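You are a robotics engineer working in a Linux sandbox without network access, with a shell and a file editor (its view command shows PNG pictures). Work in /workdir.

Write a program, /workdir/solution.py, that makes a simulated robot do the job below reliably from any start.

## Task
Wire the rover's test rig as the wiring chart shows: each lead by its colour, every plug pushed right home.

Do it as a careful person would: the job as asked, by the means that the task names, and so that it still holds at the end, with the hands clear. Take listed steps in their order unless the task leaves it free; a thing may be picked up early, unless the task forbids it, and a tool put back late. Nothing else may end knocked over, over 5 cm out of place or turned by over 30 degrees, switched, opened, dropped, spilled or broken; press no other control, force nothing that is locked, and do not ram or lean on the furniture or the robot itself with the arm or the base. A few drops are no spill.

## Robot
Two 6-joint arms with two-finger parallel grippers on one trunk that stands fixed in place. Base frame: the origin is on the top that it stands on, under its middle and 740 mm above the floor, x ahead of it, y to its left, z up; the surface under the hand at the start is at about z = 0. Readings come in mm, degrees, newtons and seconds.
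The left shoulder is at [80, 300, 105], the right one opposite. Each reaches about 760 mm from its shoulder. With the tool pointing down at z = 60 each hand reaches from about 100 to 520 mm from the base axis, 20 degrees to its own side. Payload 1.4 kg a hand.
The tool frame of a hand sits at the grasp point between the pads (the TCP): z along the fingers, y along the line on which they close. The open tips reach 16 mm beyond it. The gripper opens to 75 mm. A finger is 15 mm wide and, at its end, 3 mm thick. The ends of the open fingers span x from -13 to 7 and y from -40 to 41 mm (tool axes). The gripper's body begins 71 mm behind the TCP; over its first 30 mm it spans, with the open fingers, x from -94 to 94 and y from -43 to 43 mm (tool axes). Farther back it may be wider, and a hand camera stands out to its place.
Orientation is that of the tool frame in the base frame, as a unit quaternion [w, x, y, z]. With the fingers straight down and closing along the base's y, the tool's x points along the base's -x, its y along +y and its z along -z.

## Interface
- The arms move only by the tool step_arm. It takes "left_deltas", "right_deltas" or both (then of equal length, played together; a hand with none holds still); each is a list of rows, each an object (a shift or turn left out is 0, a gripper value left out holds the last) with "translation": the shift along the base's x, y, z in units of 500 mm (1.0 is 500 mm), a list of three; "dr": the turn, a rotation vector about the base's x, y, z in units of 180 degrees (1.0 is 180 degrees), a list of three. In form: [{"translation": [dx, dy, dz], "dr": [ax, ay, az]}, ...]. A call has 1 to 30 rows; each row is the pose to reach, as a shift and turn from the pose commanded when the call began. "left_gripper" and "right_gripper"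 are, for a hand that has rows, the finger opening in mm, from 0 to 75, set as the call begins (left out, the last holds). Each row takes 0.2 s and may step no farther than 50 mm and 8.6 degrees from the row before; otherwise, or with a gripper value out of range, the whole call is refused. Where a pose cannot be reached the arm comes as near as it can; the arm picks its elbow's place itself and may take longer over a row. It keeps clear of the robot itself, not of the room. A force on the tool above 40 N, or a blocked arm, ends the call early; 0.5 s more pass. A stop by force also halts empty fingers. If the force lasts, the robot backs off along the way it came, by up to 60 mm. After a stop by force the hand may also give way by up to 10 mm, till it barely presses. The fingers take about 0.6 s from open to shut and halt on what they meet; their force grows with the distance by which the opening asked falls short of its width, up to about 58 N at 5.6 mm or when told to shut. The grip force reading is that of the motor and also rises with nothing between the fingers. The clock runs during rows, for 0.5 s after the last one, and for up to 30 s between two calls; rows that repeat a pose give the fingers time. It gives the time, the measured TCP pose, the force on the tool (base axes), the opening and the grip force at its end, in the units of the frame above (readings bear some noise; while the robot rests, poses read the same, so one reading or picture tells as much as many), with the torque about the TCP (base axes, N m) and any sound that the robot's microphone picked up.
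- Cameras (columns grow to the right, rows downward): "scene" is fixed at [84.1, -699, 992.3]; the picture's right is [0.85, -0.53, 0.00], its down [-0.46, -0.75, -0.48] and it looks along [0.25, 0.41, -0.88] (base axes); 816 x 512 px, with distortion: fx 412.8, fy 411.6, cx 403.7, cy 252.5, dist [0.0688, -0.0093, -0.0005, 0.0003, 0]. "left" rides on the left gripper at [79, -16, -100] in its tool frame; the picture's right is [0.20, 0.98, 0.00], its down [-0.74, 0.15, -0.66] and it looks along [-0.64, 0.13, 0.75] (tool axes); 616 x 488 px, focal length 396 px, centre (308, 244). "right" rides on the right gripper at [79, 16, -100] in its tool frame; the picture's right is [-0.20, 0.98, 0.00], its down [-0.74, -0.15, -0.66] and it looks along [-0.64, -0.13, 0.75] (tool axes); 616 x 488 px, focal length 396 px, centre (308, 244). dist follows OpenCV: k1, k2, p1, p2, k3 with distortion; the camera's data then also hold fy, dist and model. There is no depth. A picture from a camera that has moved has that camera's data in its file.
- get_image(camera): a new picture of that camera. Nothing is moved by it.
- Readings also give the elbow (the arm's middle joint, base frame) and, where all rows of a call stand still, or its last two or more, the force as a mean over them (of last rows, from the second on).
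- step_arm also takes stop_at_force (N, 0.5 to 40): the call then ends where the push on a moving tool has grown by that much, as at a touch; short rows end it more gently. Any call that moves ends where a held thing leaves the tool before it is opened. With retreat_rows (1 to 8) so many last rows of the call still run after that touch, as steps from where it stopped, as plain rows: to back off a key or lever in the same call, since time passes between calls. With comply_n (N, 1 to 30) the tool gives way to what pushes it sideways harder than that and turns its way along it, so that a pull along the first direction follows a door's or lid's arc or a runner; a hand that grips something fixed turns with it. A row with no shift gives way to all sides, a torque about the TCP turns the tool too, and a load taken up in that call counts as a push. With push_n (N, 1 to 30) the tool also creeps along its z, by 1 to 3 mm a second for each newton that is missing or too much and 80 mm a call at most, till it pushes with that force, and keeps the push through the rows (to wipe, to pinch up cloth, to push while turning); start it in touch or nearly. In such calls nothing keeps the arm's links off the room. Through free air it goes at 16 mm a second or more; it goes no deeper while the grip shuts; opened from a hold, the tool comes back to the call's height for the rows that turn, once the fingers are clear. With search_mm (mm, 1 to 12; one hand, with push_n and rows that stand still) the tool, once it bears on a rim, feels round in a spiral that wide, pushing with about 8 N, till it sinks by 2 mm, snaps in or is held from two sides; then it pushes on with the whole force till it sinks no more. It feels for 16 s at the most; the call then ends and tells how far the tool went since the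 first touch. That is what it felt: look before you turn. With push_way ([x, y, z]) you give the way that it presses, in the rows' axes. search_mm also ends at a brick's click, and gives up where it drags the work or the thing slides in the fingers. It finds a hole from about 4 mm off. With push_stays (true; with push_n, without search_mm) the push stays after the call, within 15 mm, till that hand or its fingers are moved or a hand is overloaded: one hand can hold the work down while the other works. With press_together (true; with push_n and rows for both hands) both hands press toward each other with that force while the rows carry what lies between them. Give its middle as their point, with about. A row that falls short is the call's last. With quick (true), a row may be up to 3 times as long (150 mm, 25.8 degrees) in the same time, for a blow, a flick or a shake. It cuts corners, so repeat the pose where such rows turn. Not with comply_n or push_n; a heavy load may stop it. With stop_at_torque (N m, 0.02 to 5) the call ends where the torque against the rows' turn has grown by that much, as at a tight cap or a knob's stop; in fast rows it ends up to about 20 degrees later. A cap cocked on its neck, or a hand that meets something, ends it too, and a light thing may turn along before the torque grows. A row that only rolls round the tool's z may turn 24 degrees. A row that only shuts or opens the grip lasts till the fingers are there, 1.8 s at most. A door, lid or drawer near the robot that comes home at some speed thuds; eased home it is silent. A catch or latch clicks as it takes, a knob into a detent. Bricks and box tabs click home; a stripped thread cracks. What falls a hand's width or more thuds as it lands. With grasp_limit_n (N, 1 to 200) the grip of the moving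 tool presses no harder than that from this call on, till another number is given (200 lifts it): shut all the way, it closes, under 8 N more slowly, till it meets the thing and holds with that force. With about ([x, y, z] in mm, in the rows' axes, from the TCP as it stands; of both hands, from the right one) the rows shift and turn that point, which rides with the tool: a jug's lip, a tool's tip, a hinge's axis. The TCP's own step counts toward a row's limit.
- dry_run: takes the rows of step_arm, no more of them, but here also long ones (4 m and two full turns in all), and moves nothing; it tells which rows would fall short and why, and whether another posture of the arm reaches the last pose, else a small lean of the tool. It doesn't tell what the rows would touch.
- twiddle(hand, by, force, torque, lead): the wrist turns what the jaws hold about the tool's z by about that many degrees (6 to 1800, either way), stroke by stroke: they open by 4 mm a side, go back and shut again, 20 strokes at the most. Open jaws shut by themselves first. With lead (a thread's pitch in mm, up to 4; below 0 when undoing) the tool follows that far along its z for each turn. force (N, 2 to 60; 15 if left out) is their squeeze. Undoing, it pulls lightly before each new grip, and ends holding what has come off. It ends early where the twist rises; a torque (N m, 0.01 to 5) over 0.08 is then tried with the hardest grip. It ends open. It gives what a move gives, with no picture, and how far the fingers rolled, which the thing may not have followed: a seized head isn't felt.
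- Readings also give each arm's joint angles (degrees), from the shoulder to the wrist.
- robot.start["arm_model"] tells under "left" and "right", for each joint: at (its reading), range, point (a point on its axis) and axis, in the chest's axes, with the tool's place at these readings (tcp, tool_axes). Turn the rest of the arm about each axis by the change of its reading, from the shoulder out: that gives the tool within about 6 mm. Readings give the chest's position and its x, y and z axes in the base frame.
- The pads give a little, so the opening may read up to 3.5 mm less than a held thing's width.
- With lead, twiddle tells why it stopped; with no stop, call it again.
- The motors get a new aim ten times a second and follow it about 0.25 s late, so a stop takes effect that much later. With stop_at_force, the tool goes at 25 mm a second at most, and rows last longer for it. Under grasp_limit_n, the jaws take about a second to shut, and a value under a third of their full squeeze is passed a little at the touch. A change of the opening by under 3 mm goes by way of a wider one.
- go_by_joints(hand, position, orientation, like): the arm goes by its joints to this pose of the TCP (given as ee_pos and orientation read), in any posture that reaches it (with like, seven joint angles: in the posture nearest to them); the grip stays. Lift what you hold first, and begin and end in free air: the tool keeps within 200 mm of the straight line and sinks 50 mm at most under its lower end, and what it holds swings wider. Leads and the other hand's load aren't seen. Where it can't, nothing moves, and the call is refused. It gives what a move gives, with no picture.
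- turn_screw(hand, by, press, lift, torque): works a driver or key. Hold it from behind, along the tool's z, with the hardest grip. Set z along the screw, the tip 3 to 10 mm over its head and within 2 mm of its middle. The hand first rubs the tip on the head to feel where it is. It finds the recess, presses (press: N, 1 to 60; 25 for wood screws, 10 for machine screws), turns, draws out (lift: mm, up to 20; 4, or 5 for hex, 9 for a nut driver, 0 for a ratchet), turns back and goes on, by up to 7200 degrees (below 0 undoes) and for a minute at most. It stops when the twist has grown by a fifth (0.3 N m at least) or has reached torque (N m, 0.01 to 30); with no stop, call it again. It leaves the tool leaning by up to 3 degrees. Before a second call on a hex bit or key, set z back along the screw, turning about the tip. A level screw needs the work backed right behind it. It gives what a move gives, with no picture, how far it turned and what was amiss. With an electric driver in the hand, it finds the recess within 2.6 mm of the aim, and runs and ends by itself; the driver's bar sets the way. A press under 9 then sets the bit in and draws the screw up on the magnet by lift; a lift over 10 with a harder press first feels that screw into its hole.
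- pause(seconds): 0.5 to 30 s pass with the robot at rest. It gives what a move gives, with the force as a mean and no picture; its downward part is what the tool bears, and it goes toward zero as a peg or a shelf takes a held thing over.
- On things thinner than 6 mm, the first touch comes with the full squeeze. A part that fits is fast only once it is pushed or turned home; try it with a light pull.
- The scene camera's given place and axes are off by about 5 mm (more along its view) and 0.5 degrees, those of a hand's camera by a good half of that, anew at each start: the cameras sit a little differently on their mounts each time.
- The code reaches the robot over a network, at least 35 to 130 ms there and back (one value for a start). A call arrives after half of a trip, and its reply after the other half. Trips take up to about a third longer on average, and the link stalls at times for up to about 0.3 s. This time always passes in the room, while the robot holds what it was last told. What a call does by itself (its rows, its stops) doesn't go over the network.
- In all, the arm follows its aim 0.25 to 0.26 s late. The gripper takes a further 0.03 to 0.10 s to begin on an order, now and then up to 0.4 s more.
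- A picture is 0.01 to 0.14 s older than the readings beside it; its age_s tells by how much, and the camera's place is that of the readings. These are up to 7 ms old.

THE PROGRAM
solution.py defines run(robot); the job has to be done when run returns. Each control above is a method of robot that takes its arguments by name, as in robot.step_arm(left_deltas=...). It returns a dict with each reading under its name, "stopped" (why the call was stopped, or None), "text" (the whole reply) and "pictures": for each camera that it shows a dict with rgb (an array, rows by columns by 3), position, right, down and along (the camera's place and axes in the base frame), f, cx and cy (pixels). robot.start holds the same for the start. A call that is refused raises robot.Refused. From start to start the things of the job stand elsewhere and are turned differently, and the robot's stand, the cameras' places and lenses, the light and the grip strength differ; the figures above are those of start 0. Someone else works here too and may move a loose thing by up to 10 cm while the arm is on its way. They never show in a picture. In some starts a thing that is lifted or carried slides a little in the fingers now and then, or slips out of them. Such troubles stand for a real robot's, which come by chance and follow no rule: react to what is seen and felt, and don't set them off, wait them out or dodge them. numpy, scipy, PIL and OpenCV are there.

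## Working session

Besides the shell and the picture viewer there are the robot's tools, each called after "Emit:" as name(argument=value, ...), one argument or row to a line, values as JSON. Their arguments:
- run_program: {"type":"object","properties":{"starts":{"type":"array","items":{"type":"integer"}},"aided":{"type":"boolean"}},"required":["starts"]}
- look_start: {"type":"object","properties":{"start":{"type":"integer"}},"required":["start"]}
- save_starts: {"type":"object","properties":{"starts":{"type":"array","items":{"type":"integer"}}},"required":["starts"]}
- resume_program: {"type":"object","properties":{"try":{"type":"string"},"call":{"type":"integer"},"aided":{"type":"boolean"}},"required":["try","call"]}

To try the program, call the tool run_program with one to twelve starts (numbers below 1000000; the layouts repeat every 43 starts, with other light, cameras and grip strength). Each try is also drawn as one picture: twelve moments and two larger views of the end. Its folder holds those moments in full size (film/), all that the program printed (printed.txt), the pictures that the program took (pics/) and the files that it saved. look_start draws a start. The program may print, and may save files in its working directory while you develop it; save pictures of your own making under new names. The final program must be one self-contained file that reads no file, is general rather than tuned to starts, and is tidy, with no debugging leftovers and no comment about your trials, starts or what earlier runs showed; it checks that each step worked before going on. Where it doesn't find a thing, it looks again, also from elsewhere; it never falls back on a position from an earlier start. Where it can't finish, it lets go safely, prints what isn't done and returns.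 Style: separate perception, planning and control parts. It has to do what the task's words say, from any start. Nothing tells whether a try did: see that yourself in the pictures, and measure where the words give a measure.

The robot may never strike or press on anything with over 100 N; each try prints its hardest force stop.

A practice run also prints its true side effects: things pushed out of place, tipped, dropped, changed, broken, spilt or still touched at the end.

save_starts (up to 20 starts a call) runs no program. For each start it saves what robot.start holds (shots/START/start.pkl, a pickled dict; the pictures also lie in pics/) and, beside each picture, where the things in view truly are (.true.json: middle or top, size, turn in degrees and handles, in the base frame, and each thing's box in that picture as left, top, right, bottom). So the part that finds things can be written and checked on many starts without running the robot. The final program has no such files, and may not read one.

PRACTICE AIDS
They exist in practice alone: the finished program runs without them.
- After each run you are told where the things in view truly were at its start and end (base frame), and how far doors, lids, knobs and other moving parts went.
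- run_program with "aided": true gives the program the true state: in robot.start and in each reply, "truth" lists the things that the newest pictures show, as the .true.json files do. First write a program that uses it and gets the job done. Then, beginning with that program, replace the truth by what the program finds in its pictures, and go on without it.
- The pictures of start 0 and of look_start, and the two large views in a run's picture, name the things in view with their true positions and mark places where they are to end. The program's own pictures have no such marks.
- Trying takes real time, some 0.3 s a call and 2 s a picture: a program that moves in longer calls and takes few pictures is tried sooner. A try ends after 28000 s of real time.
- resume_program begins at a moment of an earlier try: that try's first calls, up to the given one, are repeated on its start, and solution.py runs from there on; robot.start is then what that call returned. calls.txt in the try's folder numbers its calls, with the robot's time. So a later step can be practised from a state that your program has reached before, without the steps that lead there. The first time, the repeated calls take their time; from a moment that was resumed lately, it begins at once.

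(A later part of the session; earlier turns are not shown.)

```bash
cd /workdir; cat src/35* src/36* src/50*
```

```text
# ======================================================================================
# Perception: a plug in the hand
# ======================================================================================
# A held plug is told in the tool's frame. Its slant is the angle from the fingers to its pin,
# above zero toward the camera.

GRIP_POINT = vec(1, 0, 10.5)      # between the pads
TIP_BALL, FRONT_RIM = PIN_RADIUS - PIN_LENGTH, 0.8
# Edges as the camera sees them from behind: place, radius, angle round from the camera's side, and kind.
FLANK, RIM, BALL = range(3)
EDGES = np.array([(s, r, way * 90, FLANK) for way in (-1, 1) for s, r in
                  [(s, 6) for s in range(2, 25, 3)] + [(31, 3.2), (33, 2.95), (35, 2.7), (-11, 1.75), (-9, 1.75)]]
                 + [(FRONT_RIM, 6, angle, RIM) for angle in range(-66, 67, 11)]
                 + [(28, 4.5, angle, RIM) for angle in (-110, -60, -30, 0, 30, 60, 110)]
                 + [(36, 2.55, angle, RIM) for angle in (-120, -40, 0, 40, 120)]
                 + [(TIP_BALL, PIN_RADIUS, angle, BALL) for angle in (-55, -30, -10, 10, 30, 55)])
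GAPS = np.arange(-1.5, 7, 0.25)


def slant_of(held):
    return float(angle_of(held.axis[0], held.axis[2]))


def grip_spot(held):
    """How far behind its front the pads hold a plug."""
    return GRIP_SPOT + (held.middle - GRIP_POINT) @ held.axis


def uprighted(axes, held):
    """The tool axes nearest to these that point a held plug straight down."""
    return rot(np.degrees(np.cross(axes @ held.axis, -UP))) @ axes


def edge_pixels(view, middles, axes):
    """For each of many placings of a plug in the hand, pixels on its edges and the outward normals there."""
    behind, radius, angle, kind = EDGES.T[:, :, None]
    axis = axes[:, None]
    centres = middles[:, None] + (GRIP_SPOT - behind) * axis
    sight = units(centres - view.mount.p)
    aside = units(np.cross(sight, axis))
    spindle = np.where(kind == BALL, sight, axis)
    radial = cos(angle) * np.cross(aside, spindle) + sin(angle) * aside
    points = centres + radius * radial
    pixels = view.project(points, view.mount)
    tangents = np.where(kind == FLANK, axis, np.cross(spindle, radial))
    normals = units(view.project(points + 0.1 * tangents, view.mount) - pixels)[..., ::-1] * vec(1, -1)
    outward = (normals * (pixels - view.project(centres, view.mount))).sum(axis=-1, keepdims=True) > 0
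    return pixels, np.where(outward, normals, -normals)


def edge_strength(views, pixels, normals, step):
    """The change of colour across edges at these pixels, as a mean over pictures."""
    return np.mean([np.linalg.norm(read(view.smooth, pixels + step * normals)
                                   - read(view.smooth, pixels - step * normals), axis=-1) for view in views], axis=0)


def edge_match(view, held):
    """How strongly a picture shows the edges of a held plug."""
    return np.minimum(edge_strength([view], *edge_pixels(view, held.middle[None], held.axis[None]), 0.7), 30).mean()


def fit_held(views, colour, pivot, doubt, slants=range(-24, 57, 4)):
    """A plug that sits alike in all these pictures, its axis within about `doubt` of the pivot.

    Its score is the share of its edges that are seen.
    """
    sight = unit((pivot - views[0].mount.p) * vec(1, 0, 1))

    def placed(x):
        slant, along, aside, skew, away = np.atleast_2d(x).T[:, :, None]
        axes = sin(slant) * vec(1, 0, 0) + cos(slant) * UP + sin(skew) * vec(0, 1, 0)
        return pivot + along * axes + aside * vec(0, 1, 0) + away * doubt * sight, axes

    aways = (-1.5, 0, 1.5) if doubt > 1 else (0,)
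    tries = np.array(list(product(slants, np.arange(-14, 14, 0.7), (-0.8, 0, 0.8), [0], aways)))
    scores = [np.minimum(edge_strength(views, *edge_pixels(views[0], *placed(some)), 1.5), 40).mean(axis=1)
              for some in np.split(tries, len(slants))]
    x = tries[np.argmax(scores)]
    for reach in (3, 2, 1.5, 1.5):
        (pixels,), (normals,) = edge_pixels(views[0], *placed(x))
        offsets = np.linspace(-reach, reach, 31)
        profiles = edge_strength(views, pixels + offsets[:, None, None] * normals, normals, 0.7)
        best = offsets[profiles.argmax(axis=0)]
        weights = ramp(profiles.max(axis=0), 4, 20) * (np.abs(best) < reach)

        def misfit(x):
            misses = ((edge_pixels(views[0], *placed(x))[0][0] - pixels) * normals).sum(axis=1) - best
            return np.r_[weights * misses / 0.6, x[2:]]
        x = least_squares(misfit, x, loss="soft_l1").x
    (middle,), (axis,) = placed(x)
    return Plug(colour, middle, unit(axis), float((weights * (np.abs(best) < 1.2)).mean()))


def gap_evidence(view, colour, hole):
    """How well a picture shows a plug that stands proud of its socket by each of the GAPS.

    Edges count twice where they are of the plug's own colour, and no other lead lies before them.
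    """
    places = np.array(list(product((-0.5, 0, 0.5), GAPS)))
    middles = hole + np.outer(places[:, 0], view.tool.R[:, 1]) + np.outer(places[:, 1] + GRIP_SPOT, UP)
    pixels, normals = edge_pixels(view, view.tool.local(middles), np.tile(-view.tool.R[2], (len(places), 1)))

    def at(image, outward=0.):
        return read(image, pixels + outward * normals)

    others = np.max([colour_map(view, other) for other in COLOURS if other not in (colour, "white")], axis=0)
    own = at(1 - others if colour == "white" else colour_map(view, colour), -2) * (1 - at(others, 2))
    blend = view.light @ np.float32(BLENDS[colour])
    outline = own * np.tanh(2 * np.maximum(at(blend, -1) - at(blend, 1), 0))
    crease = own * ramp(np.linalg.norm(at(view.light, -0.8) - at(view.light, 0.8), axis=-1), 0.05, 0.35)
    plain = 0.7 * ramp(edge_strength([view], pixels, normals, 0.8), 5, 40)
    behind, _, angle, kind = EDGES.T
    front, rear = behind == FRONT_RIM, (behind > FRONT_RIM) & (kind == RIM)
    parts = ((outline + plain, front), (crease, rear & (np.abs(angle) < 90)), (outline, rear & (np.abs(angle) > 90)),
             (outline / 2 + plain, behind > FRONT_RIM))
    scores = sum((seen * at(view.clear))[:, edges].mean(axis=1) for seen, edges in parts)
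    return scores.reshape(-1, len(GAPS)).max(axis=0)


def standing_gap(evidence):
    """How far a plug stands proud of its socket, by the evidence of some pictures; None if it is not made out."""
    shown = [scores for scores in evidence if scores.max() > 1.5]
    return float(GAPS[np.argmax(np.sum(shown, axis=0))]) if shown else None
# ======================================================================================
# Perception: the chart
# ======================================================================================
# The chart's frame lies under the middle of its front edge: x along the edge, z up the leaning card.

CHART_HALF, CHART_HEIGHT, CHART_LEAN = 210, 305, 30
CHART_DOTS = np.array([[(i - 2) * pitch, 0, up] for pitch, up in ((61.3, 82), (80.5, 201)) for i in range(5)], float)
DOT_RADIUS = 6.5


def chart_pose(x, y, yaw):
    return Pose(vec(x, y, 0), rot_z(yaw) @ rot_x(-CHART_LEAN))


def dot_maps(view, chart):
    """For each colour but white, how deep each pixel lies in a patch of it on the chart."""
    scale = norm(chart.at(CHART_DOTS[2]) - view.camera.p) / view.f
    blobs = [(colour_map(view, colour) > 0.5).astype(np.uint8) for colour in COLOURS[:-1]]
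    return [np.minimum(cv2.distanceTransform(blob, cv2.DIST_L2, 5) * scale, DOT_RADIUS) for blob in blobs]


def find_chart(view, guess):
    """The chart's pose near a guess, at which the most of its coloured dots are seen."""
    dotted = np.max(dot_maps(view, guess), axis=0)
    best = vec(*guess.p[:2], heading(guess.R[:, 0]), 0)
    for steps, counts in (((9, 4, 4, 4), (10, 28, 5, 5)), ((3, 1, 1, 1), (5, 4, 4, 4))):
        xs, ys, yaws, rises = [middle + step * np.arange(-count, count + 1)
                               for middle, step, count in zip(best, steps, counts)]
        shifts = np.array(list(product(xs, ys, rises)))
        scores = np.array([view.sample(dotted, chart_pose(0, 0, yaw).at(CHART_DOTS) + shifts[:, None]).sum(axis=1)
                           for yaw in yaws])
        turn, shift = np.unravel_index(np.argmax(scores), scores.shape)
        best = vec(*shifts[shift, :2], yaws[turn], shifts[shift, 2])
    return chart_pose(*best[:3]).shifted(UP * best[3])


def dot_votes(view, chart):
    """For each of the chart's dots, a one under the colour that it is seen to have; None if the chart is not there."""
    patches = chart.at(CHART_DOTS[:, None] + [vec(across, 0, up) for across, up in product(range(-9, 10), repeat=2)])
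    sizes = [view.sample(depths, patches).max(axis=1) for depths in dot_maps(view, chart)]
    colours = np.argmax(sizes + [np.full(len(patches), DOT_RADIUS * 0.55)], axis=0)
    plain = colours == COLOURS.index("white")
    blank = plain & (view.sample(view.clear, patches).mean(axis=1) > 0.9)
    shown = blank | ~plain
    if shown.sum() < 7 or max(blank[:5].sum(), blank[5:].sum()) > 1:
        return None
    return np.eye(len(COLOURS))[colours] * shown[:, None]


def wiring_of(votes, lead):
    """For each colour, the hub's socket and the device's socket, if one colour leads by so many votes at each dot."""
    ranked, colours = np.sort(votes, axis=1), votes.argmax(axis=1).tolist()
    if (ranked[:, -1] - ranked[:, -2]).min() < lead or len(set(colours[:5])) < 5 or len(set(colours[5:])) < 5:
        return None
    return {colour: (colours.index(i), colours.index(i, 5)) for i, colour in enumerate(COLOURS)}


# ======================================================================================
# Planning: the room
# ======================================================================================

LEAD_LENGTH = 292                 # from one plug's grip spot to the other's
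ARCH_TOP, TOWING_TOP = 170, 105   # over seated leads, an empty hand and one that tows stay this high
ROOM_LEFT, ROOM_BACK = 600, 725   # the side wall from the rig's middle, the back wall from the robot
TABLE_FRONT = -30
POSTS = [(ORIGIN, 62, 80), (ORIGIN, 30, 900)] + [(FOOT[side], 66, 125) for side in SIDES]
GRIP_OPENING, SOCKET_OPENING = 28, 21     # round a plug on the table, and round one on the rig
BOX_FRONT = 54
RIG_BOXES = ([((-PLATE_HALF, PLATE_FRONT, 0), (PLATE_HALF, PLATE_BACK, PLATE_TOP)),
              ((-HUB_HALF, HUB_FRONT, 0), (HUB_HALF, HUB_BACK, TOP))]
             + [((u - 23, BOX_FRONT, 0), (u + 23, 150, 43)) for u in SOCKETS[5:, 0]])
FINGER_BALLS = np.array([[2, 1, 13, 3], [-5, 1, 13, 3], [-4, 2, 0, 7], [-18, 2, -3, 8], [-4, 4, -18, 10],
                         [-32, 3, -15, 9], [-46, 4, -27, 11], [-8, 9, -42, 15], [-60, 5, -40, 13]], float)
PARKED_ARM = np.array([[(-100, -100, 0), (100, 100, 450)], [(0, -85, 230), (350, 85, 450)]], float)
HAND_BALLS = np.array([[x, y, -76, 24] for x in (-74, -42, -10) for y in (-22, 22)] + [[-44, 0, -120, 48]], float)


def box_distances(points, boxes):
    """Each point's distance from the nearest of some boxes, below zero inside."""
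    low, high = np.array(boxes, float).transpose(1, 0, 2)
    beyond = np.maximum(low - points[:, None], points[:, None] - high)
    return (np.linalg.norm(np.maximum(beyond, 0), axis=2) + np.minimum(beyond.max(axis=2), 0)).min(axis=1)


def line_distances(points, start, end):
    shares = np.clip((points - start) @ (end - start) / norm(end - start) ** 2, 0, 1)
    return np.linalg.norm(points - start - np.outer(shares, end - start), axis=1)


def post_distances(points, foot, radius, height):
    out, over = np.linalg.norm(points[:, :2] - foot[:2], axis=1) - radius, points[:, 2] - height
    return np.hypot(np.maximum(out, 0), np.maximum(over, 0)) + np.minimum(np.maximum(out, over), 0)


class Room:
    """What stands on the table, as far as it is known."""

    def __init__(self, calibration):
        self.calibration = calibration
        self.chart = None
        self.seated = {}
        self.plugs = {colour: [] for colour in COLOURS}
        self.troubles = {colour: [] for colour in COLOURS}

    @property
    def rig(self):
        return self.calibration.rig

    @property
    def likely_chart(self):
        """The chart stands behind the rig and faces the robot."""
        x, y, _ = self.rig.at(vec(0, (PLATE_FRONT + PLATE_BACK) / 2, 0))
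        return chart_pose(x + 185, y, -90)

    def anchor(self, colour):
        """The socket that holds this lead, or None."""
        return next((socket for socket, held in self.seated.items() if held == colour), None)

    @property
    def side_wall(self):
        """How far left there is surely room: the wall stands clear of the rig, and of every lead."""
        return max([self.rig.p[1] + ROOM_LEFT] + [end.middle[1] + 65 for ends in self.plugs.values() for end in ends])

    def is_open(self, spots):
        """Whether each spot is on the open table, where a loose plug can lie."""
        spots = np.reshape(spots, (-1, 3)) * vec(1, 1, 0)
        gaps = [box_distances(self.rig.local(spots), RIG_BOXES), self._chart_distances(spots) - 10,
                self._post_distances(spots), spots[:, 0] - TABLE_FRONT, ROOM_BACK - spots[:, 0],
                self.rig.p[1] + ROOM_LEFT + 60 - spots[:, 1]]
        return np.min(gaps, axis=0) > 10

    def in_sight(self, eye, spot):
        points = np.linspace(eye, spot + 5 * UP, 50)
        return np.min([self._chart_distances(points), self._rig_distances(points, 1), self._post_distances(points)]) > 0

    def distances(self, points):
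        """How far points are from the rig with its seated plugs, the chart, the walls and the robot's posts."""
        return np.min([self._rig_distances(points), self._chart_distances(points) - 12, self._post_distances(points),
                       self.side_wall - points[:, 1], ROOM_BACK - points[:, 0]], axis=0)

    def gaps(self, side, q, towing=False, opening=GRIP_OPENING):
        """The gap round an arm, and how far it is over the leads on the table and on the rig."""
        fingers = FINGER_BALLS + vec(0, BODY_RADIUS if towing else opening / 2, 0, 0)
        hand = np.vstack([fingers, fingers * vec(1, -1, 1, 1), HAND_BALLS, vec(86, 17 * MIRROR[side], -108, 26)])
        (shoulder, elbow, knuckle, wrist), tool = skeleton(side, q)
        true_tool = self.calibration.tool(side, q)
        middles = np.vstack([true_tool.at(hand[:, :3]), elbow, (elbow + knuckle) / 2, knuckle, wrist])
        radii = np.r_[hand[:, 3], 55, 35, 50, 45]
        other_arm = PARKED_ARM + FOOT[side] * vec(1, -1, 1)
        over_table = middles[:, 2] - radii
        as_read = tool.at(hand[:, :3])
        own_body = np.minimum(line_distances(as_read, shoulder, elbow) - 35, self._post_distances(as_read) - 5)
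        gap = min((np.minimum(self.distances(middles), box_distances(middles, other_arm)) - radii).min(),
                  (own_body - hand[:, 3]).min(),
                  (over_table + np.where(radii < 20, 20, 0)).min())
        headroom = over_table.min() - 15
        if towing:
            plug = true_tool.at(GRIP_POINT[None])
            headroom = min(headroom, min(self.distances(plug)[0], plug[0, 2] - 5) - 34)
        if self.seated:
            ends = SOCKETS[list(self.seated)]
            arches = [(ends.min(axis=0) - 15, np.r_[ends.max(axis=0)[:2] + 15, TOWING_TOP if towing else ARCH_TOP])]
            headroom = min(headroom, (box_distances(self.rig.local(middles), arches) - radii).min())
        return float(gap), float(headroom)

    def crowding(self, colour, spot):
        """How far a spot is from the other loose leads."""
        points = [np.linspace(ends[0].tip, ends[-1].tip if len(ends) > 1 else ends[0].point(200), 60)
                  for other, ends in self.plugs.items() if other != colour and ends]
        return np.linalg.norm(np.vstack(points)[:, :2] - spot[:2], axis=1).min() if points else np.inf

    def note_trouble(self, plug):
        self.troubles[plug.colour].append(plug.middle)

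    def trouble(self, plug, within=30):
        """How often a plug of this colour could not be taken at about this spot."""
        return sum(norm(spot - plug.middle) < within for spot in self.troubles[plug.colour])

    def _rig_distances(self, points, first_box=0):
        plugs = [(SOCKETS[i] - 7, SOCKETS[i] + vec(7, 7, 38)) for i in self.seated]
        return box_distances(self.rig.local(points), RIG_BOXES[first_box:] + plugs)

    @staticmethod
    def _post_distances(points):
        return np.min([post_distances(points, *post) for post in POSTS], axis=0)

    def _chart_distances(self, points):
        if self.chart is None:
            return box_distances(self.likely_chart.local(points), [((-300, -25, -99), (300, 200, CHART_HEIGHT))])
        return box_distances(self.chart.local(points), [((-CHART_HALF, 0, -99), (CHART_HALF, 170, CHART_HEIGHT))])
```

```bash
cd /workdir; cat src/52* src/60*
```

```text
# ======================================================================================
# Planning: poses and ways
# ======================================================================================
# A plug is picked up at a slant well below zero, and swivelled in the grip till the camera
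# sees its pin and a hand that is tilted a little holds it upright.

WORK_SLANTS, PICK_SLANTS = (-6, 42), (-70, -61)      # the latter: the least, and the best
STRAIGHTEST = 45                  # at a straighter elbow, the joints' friction reads as a great force
TETHER, TAUT = 210, 235           # how far from its socket a lead's free end lies, and how far it can be taken
SWIVEL_TETHER = 200               # how far from there it can be stood upright
HANG_HEIGHT, UPRIGHT_HANG_HEIGHT = 335, 255     # of a hand from which a lead just hangs clear of the table
PIVOT = vec(3, 0, 10.5)           # where a swivelled plug's axis passes between the pads
SWIVEL_RADIUS, FIRST_TILT, LAST_LEAN = 26, -11, 12


@dataclass
class Grasp:
    side: str
    tilt: float
    pin_away: bool
    for_work: bool = True
    cost: float = 0.

    def pose(self, plug):
        return Pose.placing(GRIP_POINT, plug.middle, hand_axes(plug.yaw + (0 if self.pin_away else 180), self.tilt))

    def slant(self, plug):
        return self.tilt + (plug.dip - 90 if self.pin_away else 90 - plug.dip)


@dataclass
class Swivel:
    """The hand's way round a pin that bears on the foot of an upright face of the rig.

    The hand first goes ahead till the plug is nearly upright, and then tilts about the plug.
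    """
    corner: np.ndarray
    yaw: float
    slant: float
    last_tilt: float

    def poses(self):
        first_lean = max(FIRST_TILT - self.slant, LAST_LEAN + 10)
        first_tilt = self.slant + first_lean
        stages = ([(lean, first_tilt) for lean in np.arange(first_lean, LAST_LEAN + 3, -8)]
                  + [(LAST_LEAN, tilt) for tilt in np.linspace(first_tilt, self.last_tilt, 7)])
        tip = self.corner - level(self.yaw) * PIN_RADIUS + UP * 5.5
        return [Pose.placing(PIVOT, tip - SWIVEL_RADIUS * plug_axis(self.yaw, 90 - lean), hand_axes(self.yaw, tilt))
                for lean, tilt in stages]


@dataclass
class Layout:
    """How a lead is laid out: the socket that is filled first, how the other end is to lie, and where it lands."""
    socket: int
    free_end: Plug
    landing: np.ndarray


class Planner:
    """Chooses poses and ways that the arms can take. A little chance makes a second try differ from the first."""

    def __init__(self, room):
        self.room, self.calibration = room, room.calibration
        self.chance = np.random.default_rng(0)

    def joints(self, side, pose, gap=2., in_passing=False, opening=GRIP_OPENING):
        """The joint readings for a pose that the arm can take with this gap round it, else None."""
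        q = self.calibration.joints(side, pose)
        if q is None or min((q - JOINT_MIN).min(), (JOINT_MAX - q).min()) < 3.5 or q[2] < STRAIGHTEST:
            return None
        if norm(skeleton(side, q)[0][3, :2] - FOOT[side][:2]) < 45:
            return None
        room, headroom = self.room.gaps(side, q, opening=opening)
        return q if room >= gap and (headroom >= 0 or not in_passing) else None

    def can(self, side, *poses, **room):
        return all(self.joints(side, pose, **room) is not None for pose in poses)

    def cheapest(self, options, allowed, dither=0.3):
        """The cheapest of some (cost, option) pairs that is allowed, or None."""
        ranked = sorted(options, key=lambda option: option[0] + dither * self.chance.random())
        return next((option for _, option in ranked if allowed(option)), None)

    @staticmethod
    def aloft(q):
        """The joints of the arm drawn up and in, facing the way it does."""
        return vec(q[0], -2, 72, 80, 90, q[5])

    @staticmethod
    def hoisted(q):
        """The joints of the arm held so high that a lead hangs clear of everything."""
        return vec(q[0], -4, 52, 50, 90, 0)

    def route(self, side, start, goal, towed=None):
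        """Joint waypoints up from the start, across, and down to the goal; low for a hand that tows a lead."""
        detours = [] if towed else [[]]
        for height in (60, 90, 120, 150) if towed else (70, 120, 170, 210):
            up, down = (self.raised(side, q, height) for q in (start, goal))
            detours += [[up, down], [up, (up + down) / 2 + vec(0, 12, -16, 4, 0, 0), down]]
        if not towed:
            detours += [[up, *map(self.aloft, ends), down] for ends in ([goal], [start], [start, goal])]
        best, least = None, np.inf
        for detour in detours:
            risk = self._risk(side, [start, *detour, goal], towed)
            if risk < 0.9 * least - 30:
                best, least = detour, risk
            if least < 30:
                break
        return [*best, goal]

    def _risk(self, side, way, towed):
        """How much room a way lacks, summed over its length."""
        points = np.vstack([np.linspace(a, b, 3 + int(np.abs(b - a).max() / 3)) for a, b in zip(way, way[1:])])
        spots = np.array([forward(side, q).p for q in points])
        gap, headroom = np.array([self.room.gaps(side, q, towed is not None) for q in points]).T
        lack = 30 * np.maximum(-gap, 0) + 2 * np.maximum(8 - gap, 0) + np.maximum(-headroom, 0)
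        anchor = self.room.anchor(towed)
        if anchor is not None:
            lack += np.maximum(np.linalg.norm(spots - self.room.rig.at(SOCKETS[anchor] + 10 * UP), axis=1) - TAUT, 0)
        steps = np.linalg.norm(np.diff(spots, axis=0), axis=1) + np.abs(np.diff(points, axis=0)).max(axis=1)
        return (lack[1:] + lack[:-1]) @ steps / 2

    def raised(self, side, q, height):
        """The joints of the tool raised to a height, or as near it as the arm allows, tilting it if need be."""
        pose = self.calibration.tool(side, q)
        tries = (self.joints(side, Pose(pose.p + UP * rise, pose.R @ rot_y(tilt)), gap)
                 for gap in (0, -20) for rise in np.arange(height - pose.p[2], 0, -25) for tilt in (0, -8, 8, -16, 16))
        return next((higher for higher in tries if higher is not None), q)

    def hanging(self, side, landing, height=HANG_HEIGHT):
        """The joints at which a held lead hangs over a spot, or as near it as the arm reaches; else None."""
        spots = [landing + unit(FOOT[side] - landing) * nearer for nearer in (0, 35, 70, 105)]
        tries = (self.joints(side, Pose(spot + height * UP, hand_axes(heading(spot - FOOT[side]), tilt)), 10)
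                 for spot in spots if self.room.is_open(spot) for tilt in (50, 62, 38, 75, 25))
        return next((q for q in tries if q is not None), None)

    def viewpoint(self, side, mount, spot, distance, facing=None, best_tilt=0):
        """A pose whose camera sees a spot beyond the fingertips, from about this far."""
        sight = mount.R @ unit(vec(0, -0.3, 1))
        ahead = heading(spot - FOOT[side]) if facing is None else facing
        options = [(abs(np.log(far)) * 5 + abs(tilt - best_tilt) / 14 + abs(turn) / (70 if facing is None else 25),
                    Pose.placing(mount.p + sight * distance * far, spot, hand_axes(ahead + turn, tilt)))
                   for far in (0.8, 1, 1.2, 1.5) for tilt in (-10, 0, 10, 20, 30, 42, 54)
                   for turn in (0, -25, 25, -50, 50, -80, 80, -120, 120, 180)]
        return self.cheapest(options, lambda pose: (
            pose.p[2] > 50 and self.joints(side, pose, 12, True) is not None
            and self.room.in_sight(pose.at(mount.p), spot)))

    def grasp(self, side, plug, for_work, ways=(True, False)):
        """The best way for an arm to pick a plug up, or None. For work, its pin must point away from the camera."""
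        best_tilt = PICK_SLANTS[1] + 90 - 0.6 * plug.dip
        options = []
        for pin_away, tilt in product((True,) if for_work else ways, (-18, -9, 0, 7, 14, 22, 28, 34)):
            grasp = Grasp(side, tilt, pin_away, for_work)
            grasp.cost = abs(tilt - (best_tilt if for_work else 5)) / (10 if for_work else 30)
            if not for_work or grasp.slant(plug) > PICK_SLANTS[0]:
                options.append((grasp.cost, grasp))

        def allowed(grasp):
            pose = grasp.pose(plug)
            return self.can(side, *[pose.shifted(UP * rise) for rise in (0, 50)])
        return self.cheapest(options, allowed)

    def regrasp(self, grasp, plug):
        """The same kind of grasp, for a plug that is now known better."""
        return self.grasp(grasp.side, plug, grasp.for_work, (grasp.pin_away,))

    def swivel(self, side, slant, layout, tethered):
        """Where a plug that is held at this slant is best swivelled: near where its lead lies, and near its socket."""
        rig = self.room.rig
        faces = [(vec(u, HUB_FRONT, PLATE_TOP + 3), 90) for u in range(-72, 73, 18)]
        for way in (-1, 1):
            faces += [(vec(way * u, PLATE_FRONT, 0), 90) for u in (120, 135, 150)]
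            faces += [(vec(way * u, BOX_FRONT, PLATE_TOP + 3), 90) for u in (128, 140)]
            faces += [(vec(way * PLATE_HALF, v, 0), 90 + 90 * way) for v in (-20, 10, 35)]
        options = []
        for (corner, facing), turn, tilt in product(faces, (0, -15, 15, -28, 28), (30, 34, 26, 21)):
            least = PICK_SLANTS[1 if corner[2] else 0]      # over the plate, the fingers cannot begin any lower
            swivel = Swivel(rig.at(corner), heading(rig.R[:, 0]) + facing + turn, max(slant, least), tilt)
            span = norm((corner - SOCKETS[layout.socket])[:2])
            cost = (norm(swivel.corner - layout.free_end.middle) / 120 + max(0, span - 110) / 25
                    + (turn / 16) ** 2 + abs(31 - tilt) / 8)
            options += [(cost, swivel)] if span < SWIVEL_TETHER or not tethered else []

        def allowed(swivel):
            poses = swivel.poses()
            return self.can(side, poses[-1], poses[0], poses[-7], poses[0].shifted(UP * 40),
                            poses[-1].shifted(UP * 25), opening=SOCKET_OPENING)
        return self.cheapest(options, allowed)

    def layout(self, side, colour, sockets):
        """The layout that leaves a lead's second plug easy to pick up, else any that can be made, else None."""
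        def possible(layout):
            return self.hanging(side, layout.landing) is not None

        def handy(layout):
            return (possible(layout) and self._graspable(side, layout.free_end)
                    and self.swivel(side, PICK_SLANTS[0], layout, True) is not None)
        options = self._layouts(colour, sockets)
        return self.cheapest(options, handy, 0.6) or self.cheapest(options, possible, 2)

    def _layouts(self, colour, sockets):
        """The layouts with their costs. Beside the rig there is more room than before it.

        As the held plug is taken to the rig's front, the other one is drawn that way and turns.
        """
        rig, room = self.room.rig, self.room
        seated = rig.at(SOCKETS[[socket for socket in room.seated if socket not in sockets]] * vec(1, 1, 0))
        options = []
        for socket, yaw in product(sockets, range(0, 360, 10)):
            anchor, drift = rig.at(SOCKETS[socket] * vec(1, 1, 0)), 12 * level(yaw) @ rig.R[:, 0]
            end = Plug(colour, anchor + level(yaw - drift) * TETHER + UP * BODY_RADIUS, level(yaw + 1.5 * drift))
            gap = room.distances(end.point([-40, 0, 50])).min()
            crossed = (line_distances(seated, anchor, end.middle) < 30).sum()
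            from_feet = min(norm(end.middle - foot) for foot in FOOT.values())
            u, v, _ = rig.local(end.middle)
            cost = (max(0, 60 - gap) / 15 + max(0, 40 - room.crowding(colour, end.middle)) / 25 + crossed
                    + np.clip((PLATE_HALF + 70 - abs(u)) / 20, 0, 3.5) + abs(v - 10) / 100
                    + max(0, 240 - from_feet) / 25 + 2 * room.trouble(end, 70))
            options += [(cost, Layout(socket, end, anchor + level(yaw) * (TAUT + 40)))] if gap > 10 else []
        return options

    def rearrangement(self, worker, end, socket):
        """For a seated lead whose free end the worker cannot take: how to pick that up, and the new layout."""
        grasps = [self.grasp(side, end, False, (pin_away,)) for side, pin_away in product(SIDES, (True, False))]
        options = []
        for (cost, layout), grasp, turn in product(self._layouts(end.colour, [socket]), filter(None, grasps),
                                                   (0, -25, 25, -50, 50)):
            laid = Plug(end.colour, layout.free_end.middle, level(layout.free_end.yaw + turn))
            cost += grasp.cost + norm(laid.middle - end.middle) / 60 + abs(turn) / 30 + (grasp.side != worker)
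            if 30 < norm(laid.middle - end.middle) < 1.5 * TETHER:
                options.append((cost, (grasp, Layout(socket, laid, layout.landing))))
        return self.cheapest(options, lambda option: (
            self._can_lay(option[0], option[1].free_end) and self._graspable(worker, option[1].free_end)))

    def _can_lay(self, grasp, laid):
        pose = grasp.pose(laid)
        return self.can(grasp.side, pose, pose.shifted(UP * 50)) and self.room.distances(laid.tip[None])[0] > 25

    def _graspable(self, side, plug):
        """Whether a plug can be taken for work, also if it comes to lie a little otherwise."""
        return all(self.grasp(side, Plug(plug.colour, plug.middle + plug.axis * shift, level(plug.yaw + turn)), True)
                   for shift, turn in ((-20, -18), (-20, 18), (25, -18), (25, 18)))

    def upright(self, side, mount, held, socket):
        """Tool axes that hold a plug upright over a socket, with room to spare and the rig's marks in sight."""
        rig = self.room.rig
        hole = rig.at(SOCKETS[socket])
        options = []
        for turn, lean in product(range(-75, 76, 15), (0, -3, 3)):
            axes = hand_axes(heading(rig.R[:, 1]) + turn, slant_of(held) + lean)
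            camera = Pose.placing(held.tip, hole, axes) @ mount
            seen = camera.local(rig.at(MARKS))
            in_sight = (np.abs(seen[:, :2] / seen[:, 2:] + vec(0, 0.2)) < vec(0.68, 0.36)).all(axis=1).sum()
            twist = abs(wrap(heading(rig.R[:, 1]) + turn - heading(hole - FOOT[side])))
            cramp = max(0, 125 - norm((camera.p - FOOT[side])[:2]))
            options.append((abs(turn) / 40 + twist / 60 + abs(lean) + max(0, 8 - in_sight) / 4 + cramp / 8, axes))
        for gap in (2, -3, -8):
            axes = self.cheapest(options, lambda axes: self.can(
                side, *[Pose.placing(held.tip, hole + UP * rise, axes) for rise in (-PIN_LENGTH, 5, 30)],
                gap=gap, opening=SOCKET_OPENING))
            if axes is not None:
                return axes
        return None

    def relay(self, worker, ends):
        """For a lead that the worker cannot take: which end to move, how, and where to lay it."""
        rig = self.room.rig
        options = []
        for side, end in product(SIDES, ends):
            grasp = self.grasp(side, end, False)
            if grasp is None:
                continue
            other = next((e for e in ends if e is not end), None)
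            tail = other.middle if other else end.point(GRIP_SPOT + LEAD_LENGTH)
            wing = np.sign(rig.local(end.middle)[0])
            for u, v, yaw in product(range(230, 500, 45), range(-190, 260, 45), range(0, 360, 20)):
                laid = Plug(end.colour, rig.at(vec(wing * u, v, BODY_RADIUS)), level(yaw))
                back = tail - laid.middle
                dragged = Plug(end.colour, laid.middle + unit(back) * min(norm(back), LEAD_LENGTH), unit(back))
                cost = (grasp.cost + norm(laid.middle - end.middle) / 150 + abs(wrap(yaw - heading(-back))) / 30
                        + max(0, LEAD_LENGTH - 20 - norm(back)) / 40 + (u - 230) / 300
                        + max(0, 20 - self.room.crowding(end.colour, end.middle)) / 8 + 2 * self.room.trouble(end))
                options.append((cost, (end, grasp, laid, dragged if norm(back) > LEAD_LENGTH + 40 else None)))

        def handy(plug):
            further = Plug(plug.colour, plug.middle + 25 * unit(plug.middle - FOOT[worker]) * vec(1, 1, 0), plug.axis)
            turned = [Plug(plug.colour, plug.middle, level(plug.yaw + turn)) for turn in (-20, 20)]
            return (self.room.crowding(plug.colour, plug.middle) > 35 and not self.room.trouble(plug) and all(
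                self.can(worker, Grasp(worker, 28, True).pose(p).shifted(UP * 30)) for p in [further] + turned))

        def possible(option):
            return self._can_lay(*option[1:3])

        def helpful(option):
            return possible(option) and any(plug is not None and handy(plug) for plug in option[2:])

        halfway = [(norm(option[2].middle - FOOT[worker]) / 100 + cost / 3, option) for cost, option in options]
        return self.cheapest(options, helpful) or self.cheapest(halfway, possible, 2)


# ======================================================================================
# Control: the arms
# ======================================================================================

class Setback(Exception):
    """A step that did not work out; the job looks again and tries anew."""


class Snag(Setback):
    """The held lead has caught on the hand, and would drag the rig along."""


class GiveUp(Exception):
    """Something without which the job cannot go on."""


class Link:
    """The robot, with its latest readings and the sounds heard so far."""

    def __init__(self, robot):
        self.robot = robot
        self.reply = robot.start
        self.sounds = []

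    def call(self, control, **arguments):
        try:
            reply = getattr(self.robot, control)(**arguments)
        except self.robot.Refused as refusal:
            raise Setback(f"a call was refused: {refusal}") from refusal
        self.sounds += [line for line in reply.get("text", "").splitlines() if "heard" in line]
        if control != "get_image":
            self.reply = reply
        return reply

    def count(self, sound):
        return sum(line.count(sound) for line in self.sounds)


class Arm:
    """Moves one arm through true poses, leading each joint by the lag that its friction causes."""

    LAG = vec(0.4, 0.9, 0.95, 1.0, 0.9, 0.75)
    ROW_SHIFT, ROW_TURN, ROWS = 40, 7.5, 30

    def __init__(self, link, side, calibration):
        self.link, self.side, self.calibration = link, side, calibration
        start = link.robot.start
        self.given_mount = tool_reading(start, side).inverse() @ camera_reading(start["pictures"][side])
        self.mount = self.given_mount
        self.command = self.joints
        self.yield_here()

    @property
    def joints(self):
        return inverse(self.side, tool_reading(self.link.reply, self.side))

    @property
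    def pose(self):
        return self.calibration.tool(self.side, self.joints)

    @property
    def opening(self):
        return self.link.reply[self.side + "_gripper_width"]

    @property
    def squeeze(self):
        return self.link.reply[self.side + "_finger_force"]

    def joints_for(self, pose):
        q = self.calibration.joints(self.side, pose)
        if q is None:
            raise Setback("a pose is out of reach")
        return q

    def look(self):
        picture = self.link.call("get_image", camera=self.side)["pictures"][self.side]
        joints = inverse(self.side, camera_reading(picture) @ self.given_mount.inverse())
        view = View(picture, self.side, joints, self.mount, self.opening)
        view.tool = self.calibration.tool(self.side, joints)
        return view

    def yield_here(self):
        """Make the pose that the arm is in the commanded one."""
        reply, here = self.link.reply, self.joints
        with suppress(Setback):
            self.link.call("go_by_joints", hand=self.side, position=list(reply[self.side + "_ee_pos"]),
                           orientation=list(reply[self.side + "_orientation"]))
            self.command = here

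    def play(self, commands, opening=None, **options):
        """Send joint commands, a row for each at the least."""
        rows = []
        commands = [np.clip(command, JOINT_MIN + 1, JOINT_MAX - 1) for command in commands]
        for start, end in zip([self.command] + commands, commands):
            rows += self._rows_between(start, end)
        for first in range(0, len(rows), self.ROWS):
            batch = rows[first:first + self.ROWS]
            arguments = {self.side + "_deltas": self._deltas(batch), **options}
            if opening is not None:
                arguments[self.side + "_gripper"] = opening
            reply = self.link.call("step_arm", **arguments)
            self.command = self.joints if reply["stopped"] else batch[-1]
            if reply["stopped"] or "out of reach" in reply["text"]:
                self.yield_here()
                raise Setback(f"the {self.side} arm was stopped: {reply['stopped'] or 'out of reach'}")

    def rest(self, rows=2, opening=None, **options):
        self.play([self.command] * rows, opening, **options)

    def follow(self, targets, load=0., **options):
        """Go through joint readings, with a `load` added to the commands."""
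        q = self.joints
        lead = np.clip(self.command - q, -self.LAG, self.LAG)
        commands = []
        for target in targets:
            moved = np.abs(target - q) > 0.08
            lead = np.where(moved, self.LAG * np.sign(target - q), lead)
            q = np.where(moved, target, q)
            commands.append(target + lead + load)
        self.play(commands + commands[-1:] * 2, **options)

    def line(self, goal, about=ORIGIN, step=25, **options):
        """Go straight, by `step` a row."""
        start = self.pose
        count = 1 + int(max(norm(goal.at(about) - start.at(about)) / step, norm(turn_of(goal.R @ start.R.T)) / 6))
        self.follow([self.joints_for(start.towards(goal, (i + 1) / count, about)) for i in range(count)], **options)

    def settle(self, goal, about=ORIGIN, within=1.2):
        """Take out what the last move fell short by."""
        target = self.joints_for(goal)
        for _ in range(3):
            if norm(self.pose.at(about) - goal.at(about)) < within:
                return
            miss = target - self.joints
            taut = (self.command - self.joints) * np.sign(miss) > 0.5 * self.LAG
            command = np.where(taut, self.command + miss, target + 0.8 * self.LAG * np.sign(miss))
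            self.play([np.where(np.abs(miss) < 0.1, self.command, command)] * 2)

    def loading(self, point, force):
        """The command beyond the joints' readings that presses a point of the tool on with this force."""
        torque = np.degrees(jacobian(self.side, self.joints, point)).T @ force / 1000
        return np.degrees(torque / STIFFNESS)

    def press(self, point, way, axes):
        """Push a point of the tool along a way, harder and harder, till the caller has had enough.

        After each step, this yields its force and how far the point went in it.
        """
        start, gone = self.pose.at(point), 0.
        for force in (3, 7, 11, 15, 19):
            goal = Pose.placing(point, start + way * (gone + 2.5), axes)
            self.follow([self.joints_for(goal)], load=self.loading(point, way * force))
            before, gone = gone, (self.pose.at(point) - start) @ way
            yield force, gone - before

    def relax(self):
        self.play([self.joints] * 2)

    def open(self, opening):
        self.rest(3, opening, grasp_limit_n=200)

    def grip_firmly(self):
        self.rest(4, 0, grasp_limit_n=200)

    def grip_gently(self):
        """Close slowly on something that stands fast, and only then grip it firmly."""
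        self.rest(8, 0, grasp_limit_n=6)
        self.grip_firmly()

    def grip_lightly(self):
        """Ease a firm grip, so that a plug can swivel between the pads."""
        for _ in range(4):
            self.rest(3, grasp_limit_n=1)
            if self.squeeze < 7.5:
                return
            self.grip_firmly()
        raise Setback("the grip would not ease")

    @property
    def holds_plug(self):
        return 9 < self.opening < 12.8

    def _rows_between(self, start, end):
        count = 1
        while True:
            joints = [start + (end - start) * i / count for i in range(count + 1)]
            poses = [forward(self.side, q) for q in joints]
            worst = max(max(norm(b.p - a.p) / self.ROW_SHIFT, norm(turn_of(b.R @ a.R.T)) / self.ROW_TURN)
                        for a, b in zip(poses, poses[1:]))
            if worst <= 1:
                return joints[1:]
            count = int(count * worst) + 1

    def _deltas(self, rows):
        start = forward(self.side, self.command)
        return [{"translation": list((pose.p - start.p) / 500), "dr": list(turn_of(pose.R @ start.R.T) / 180)}
                for pose in (forward(self.side, q) for q in rows)]
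```

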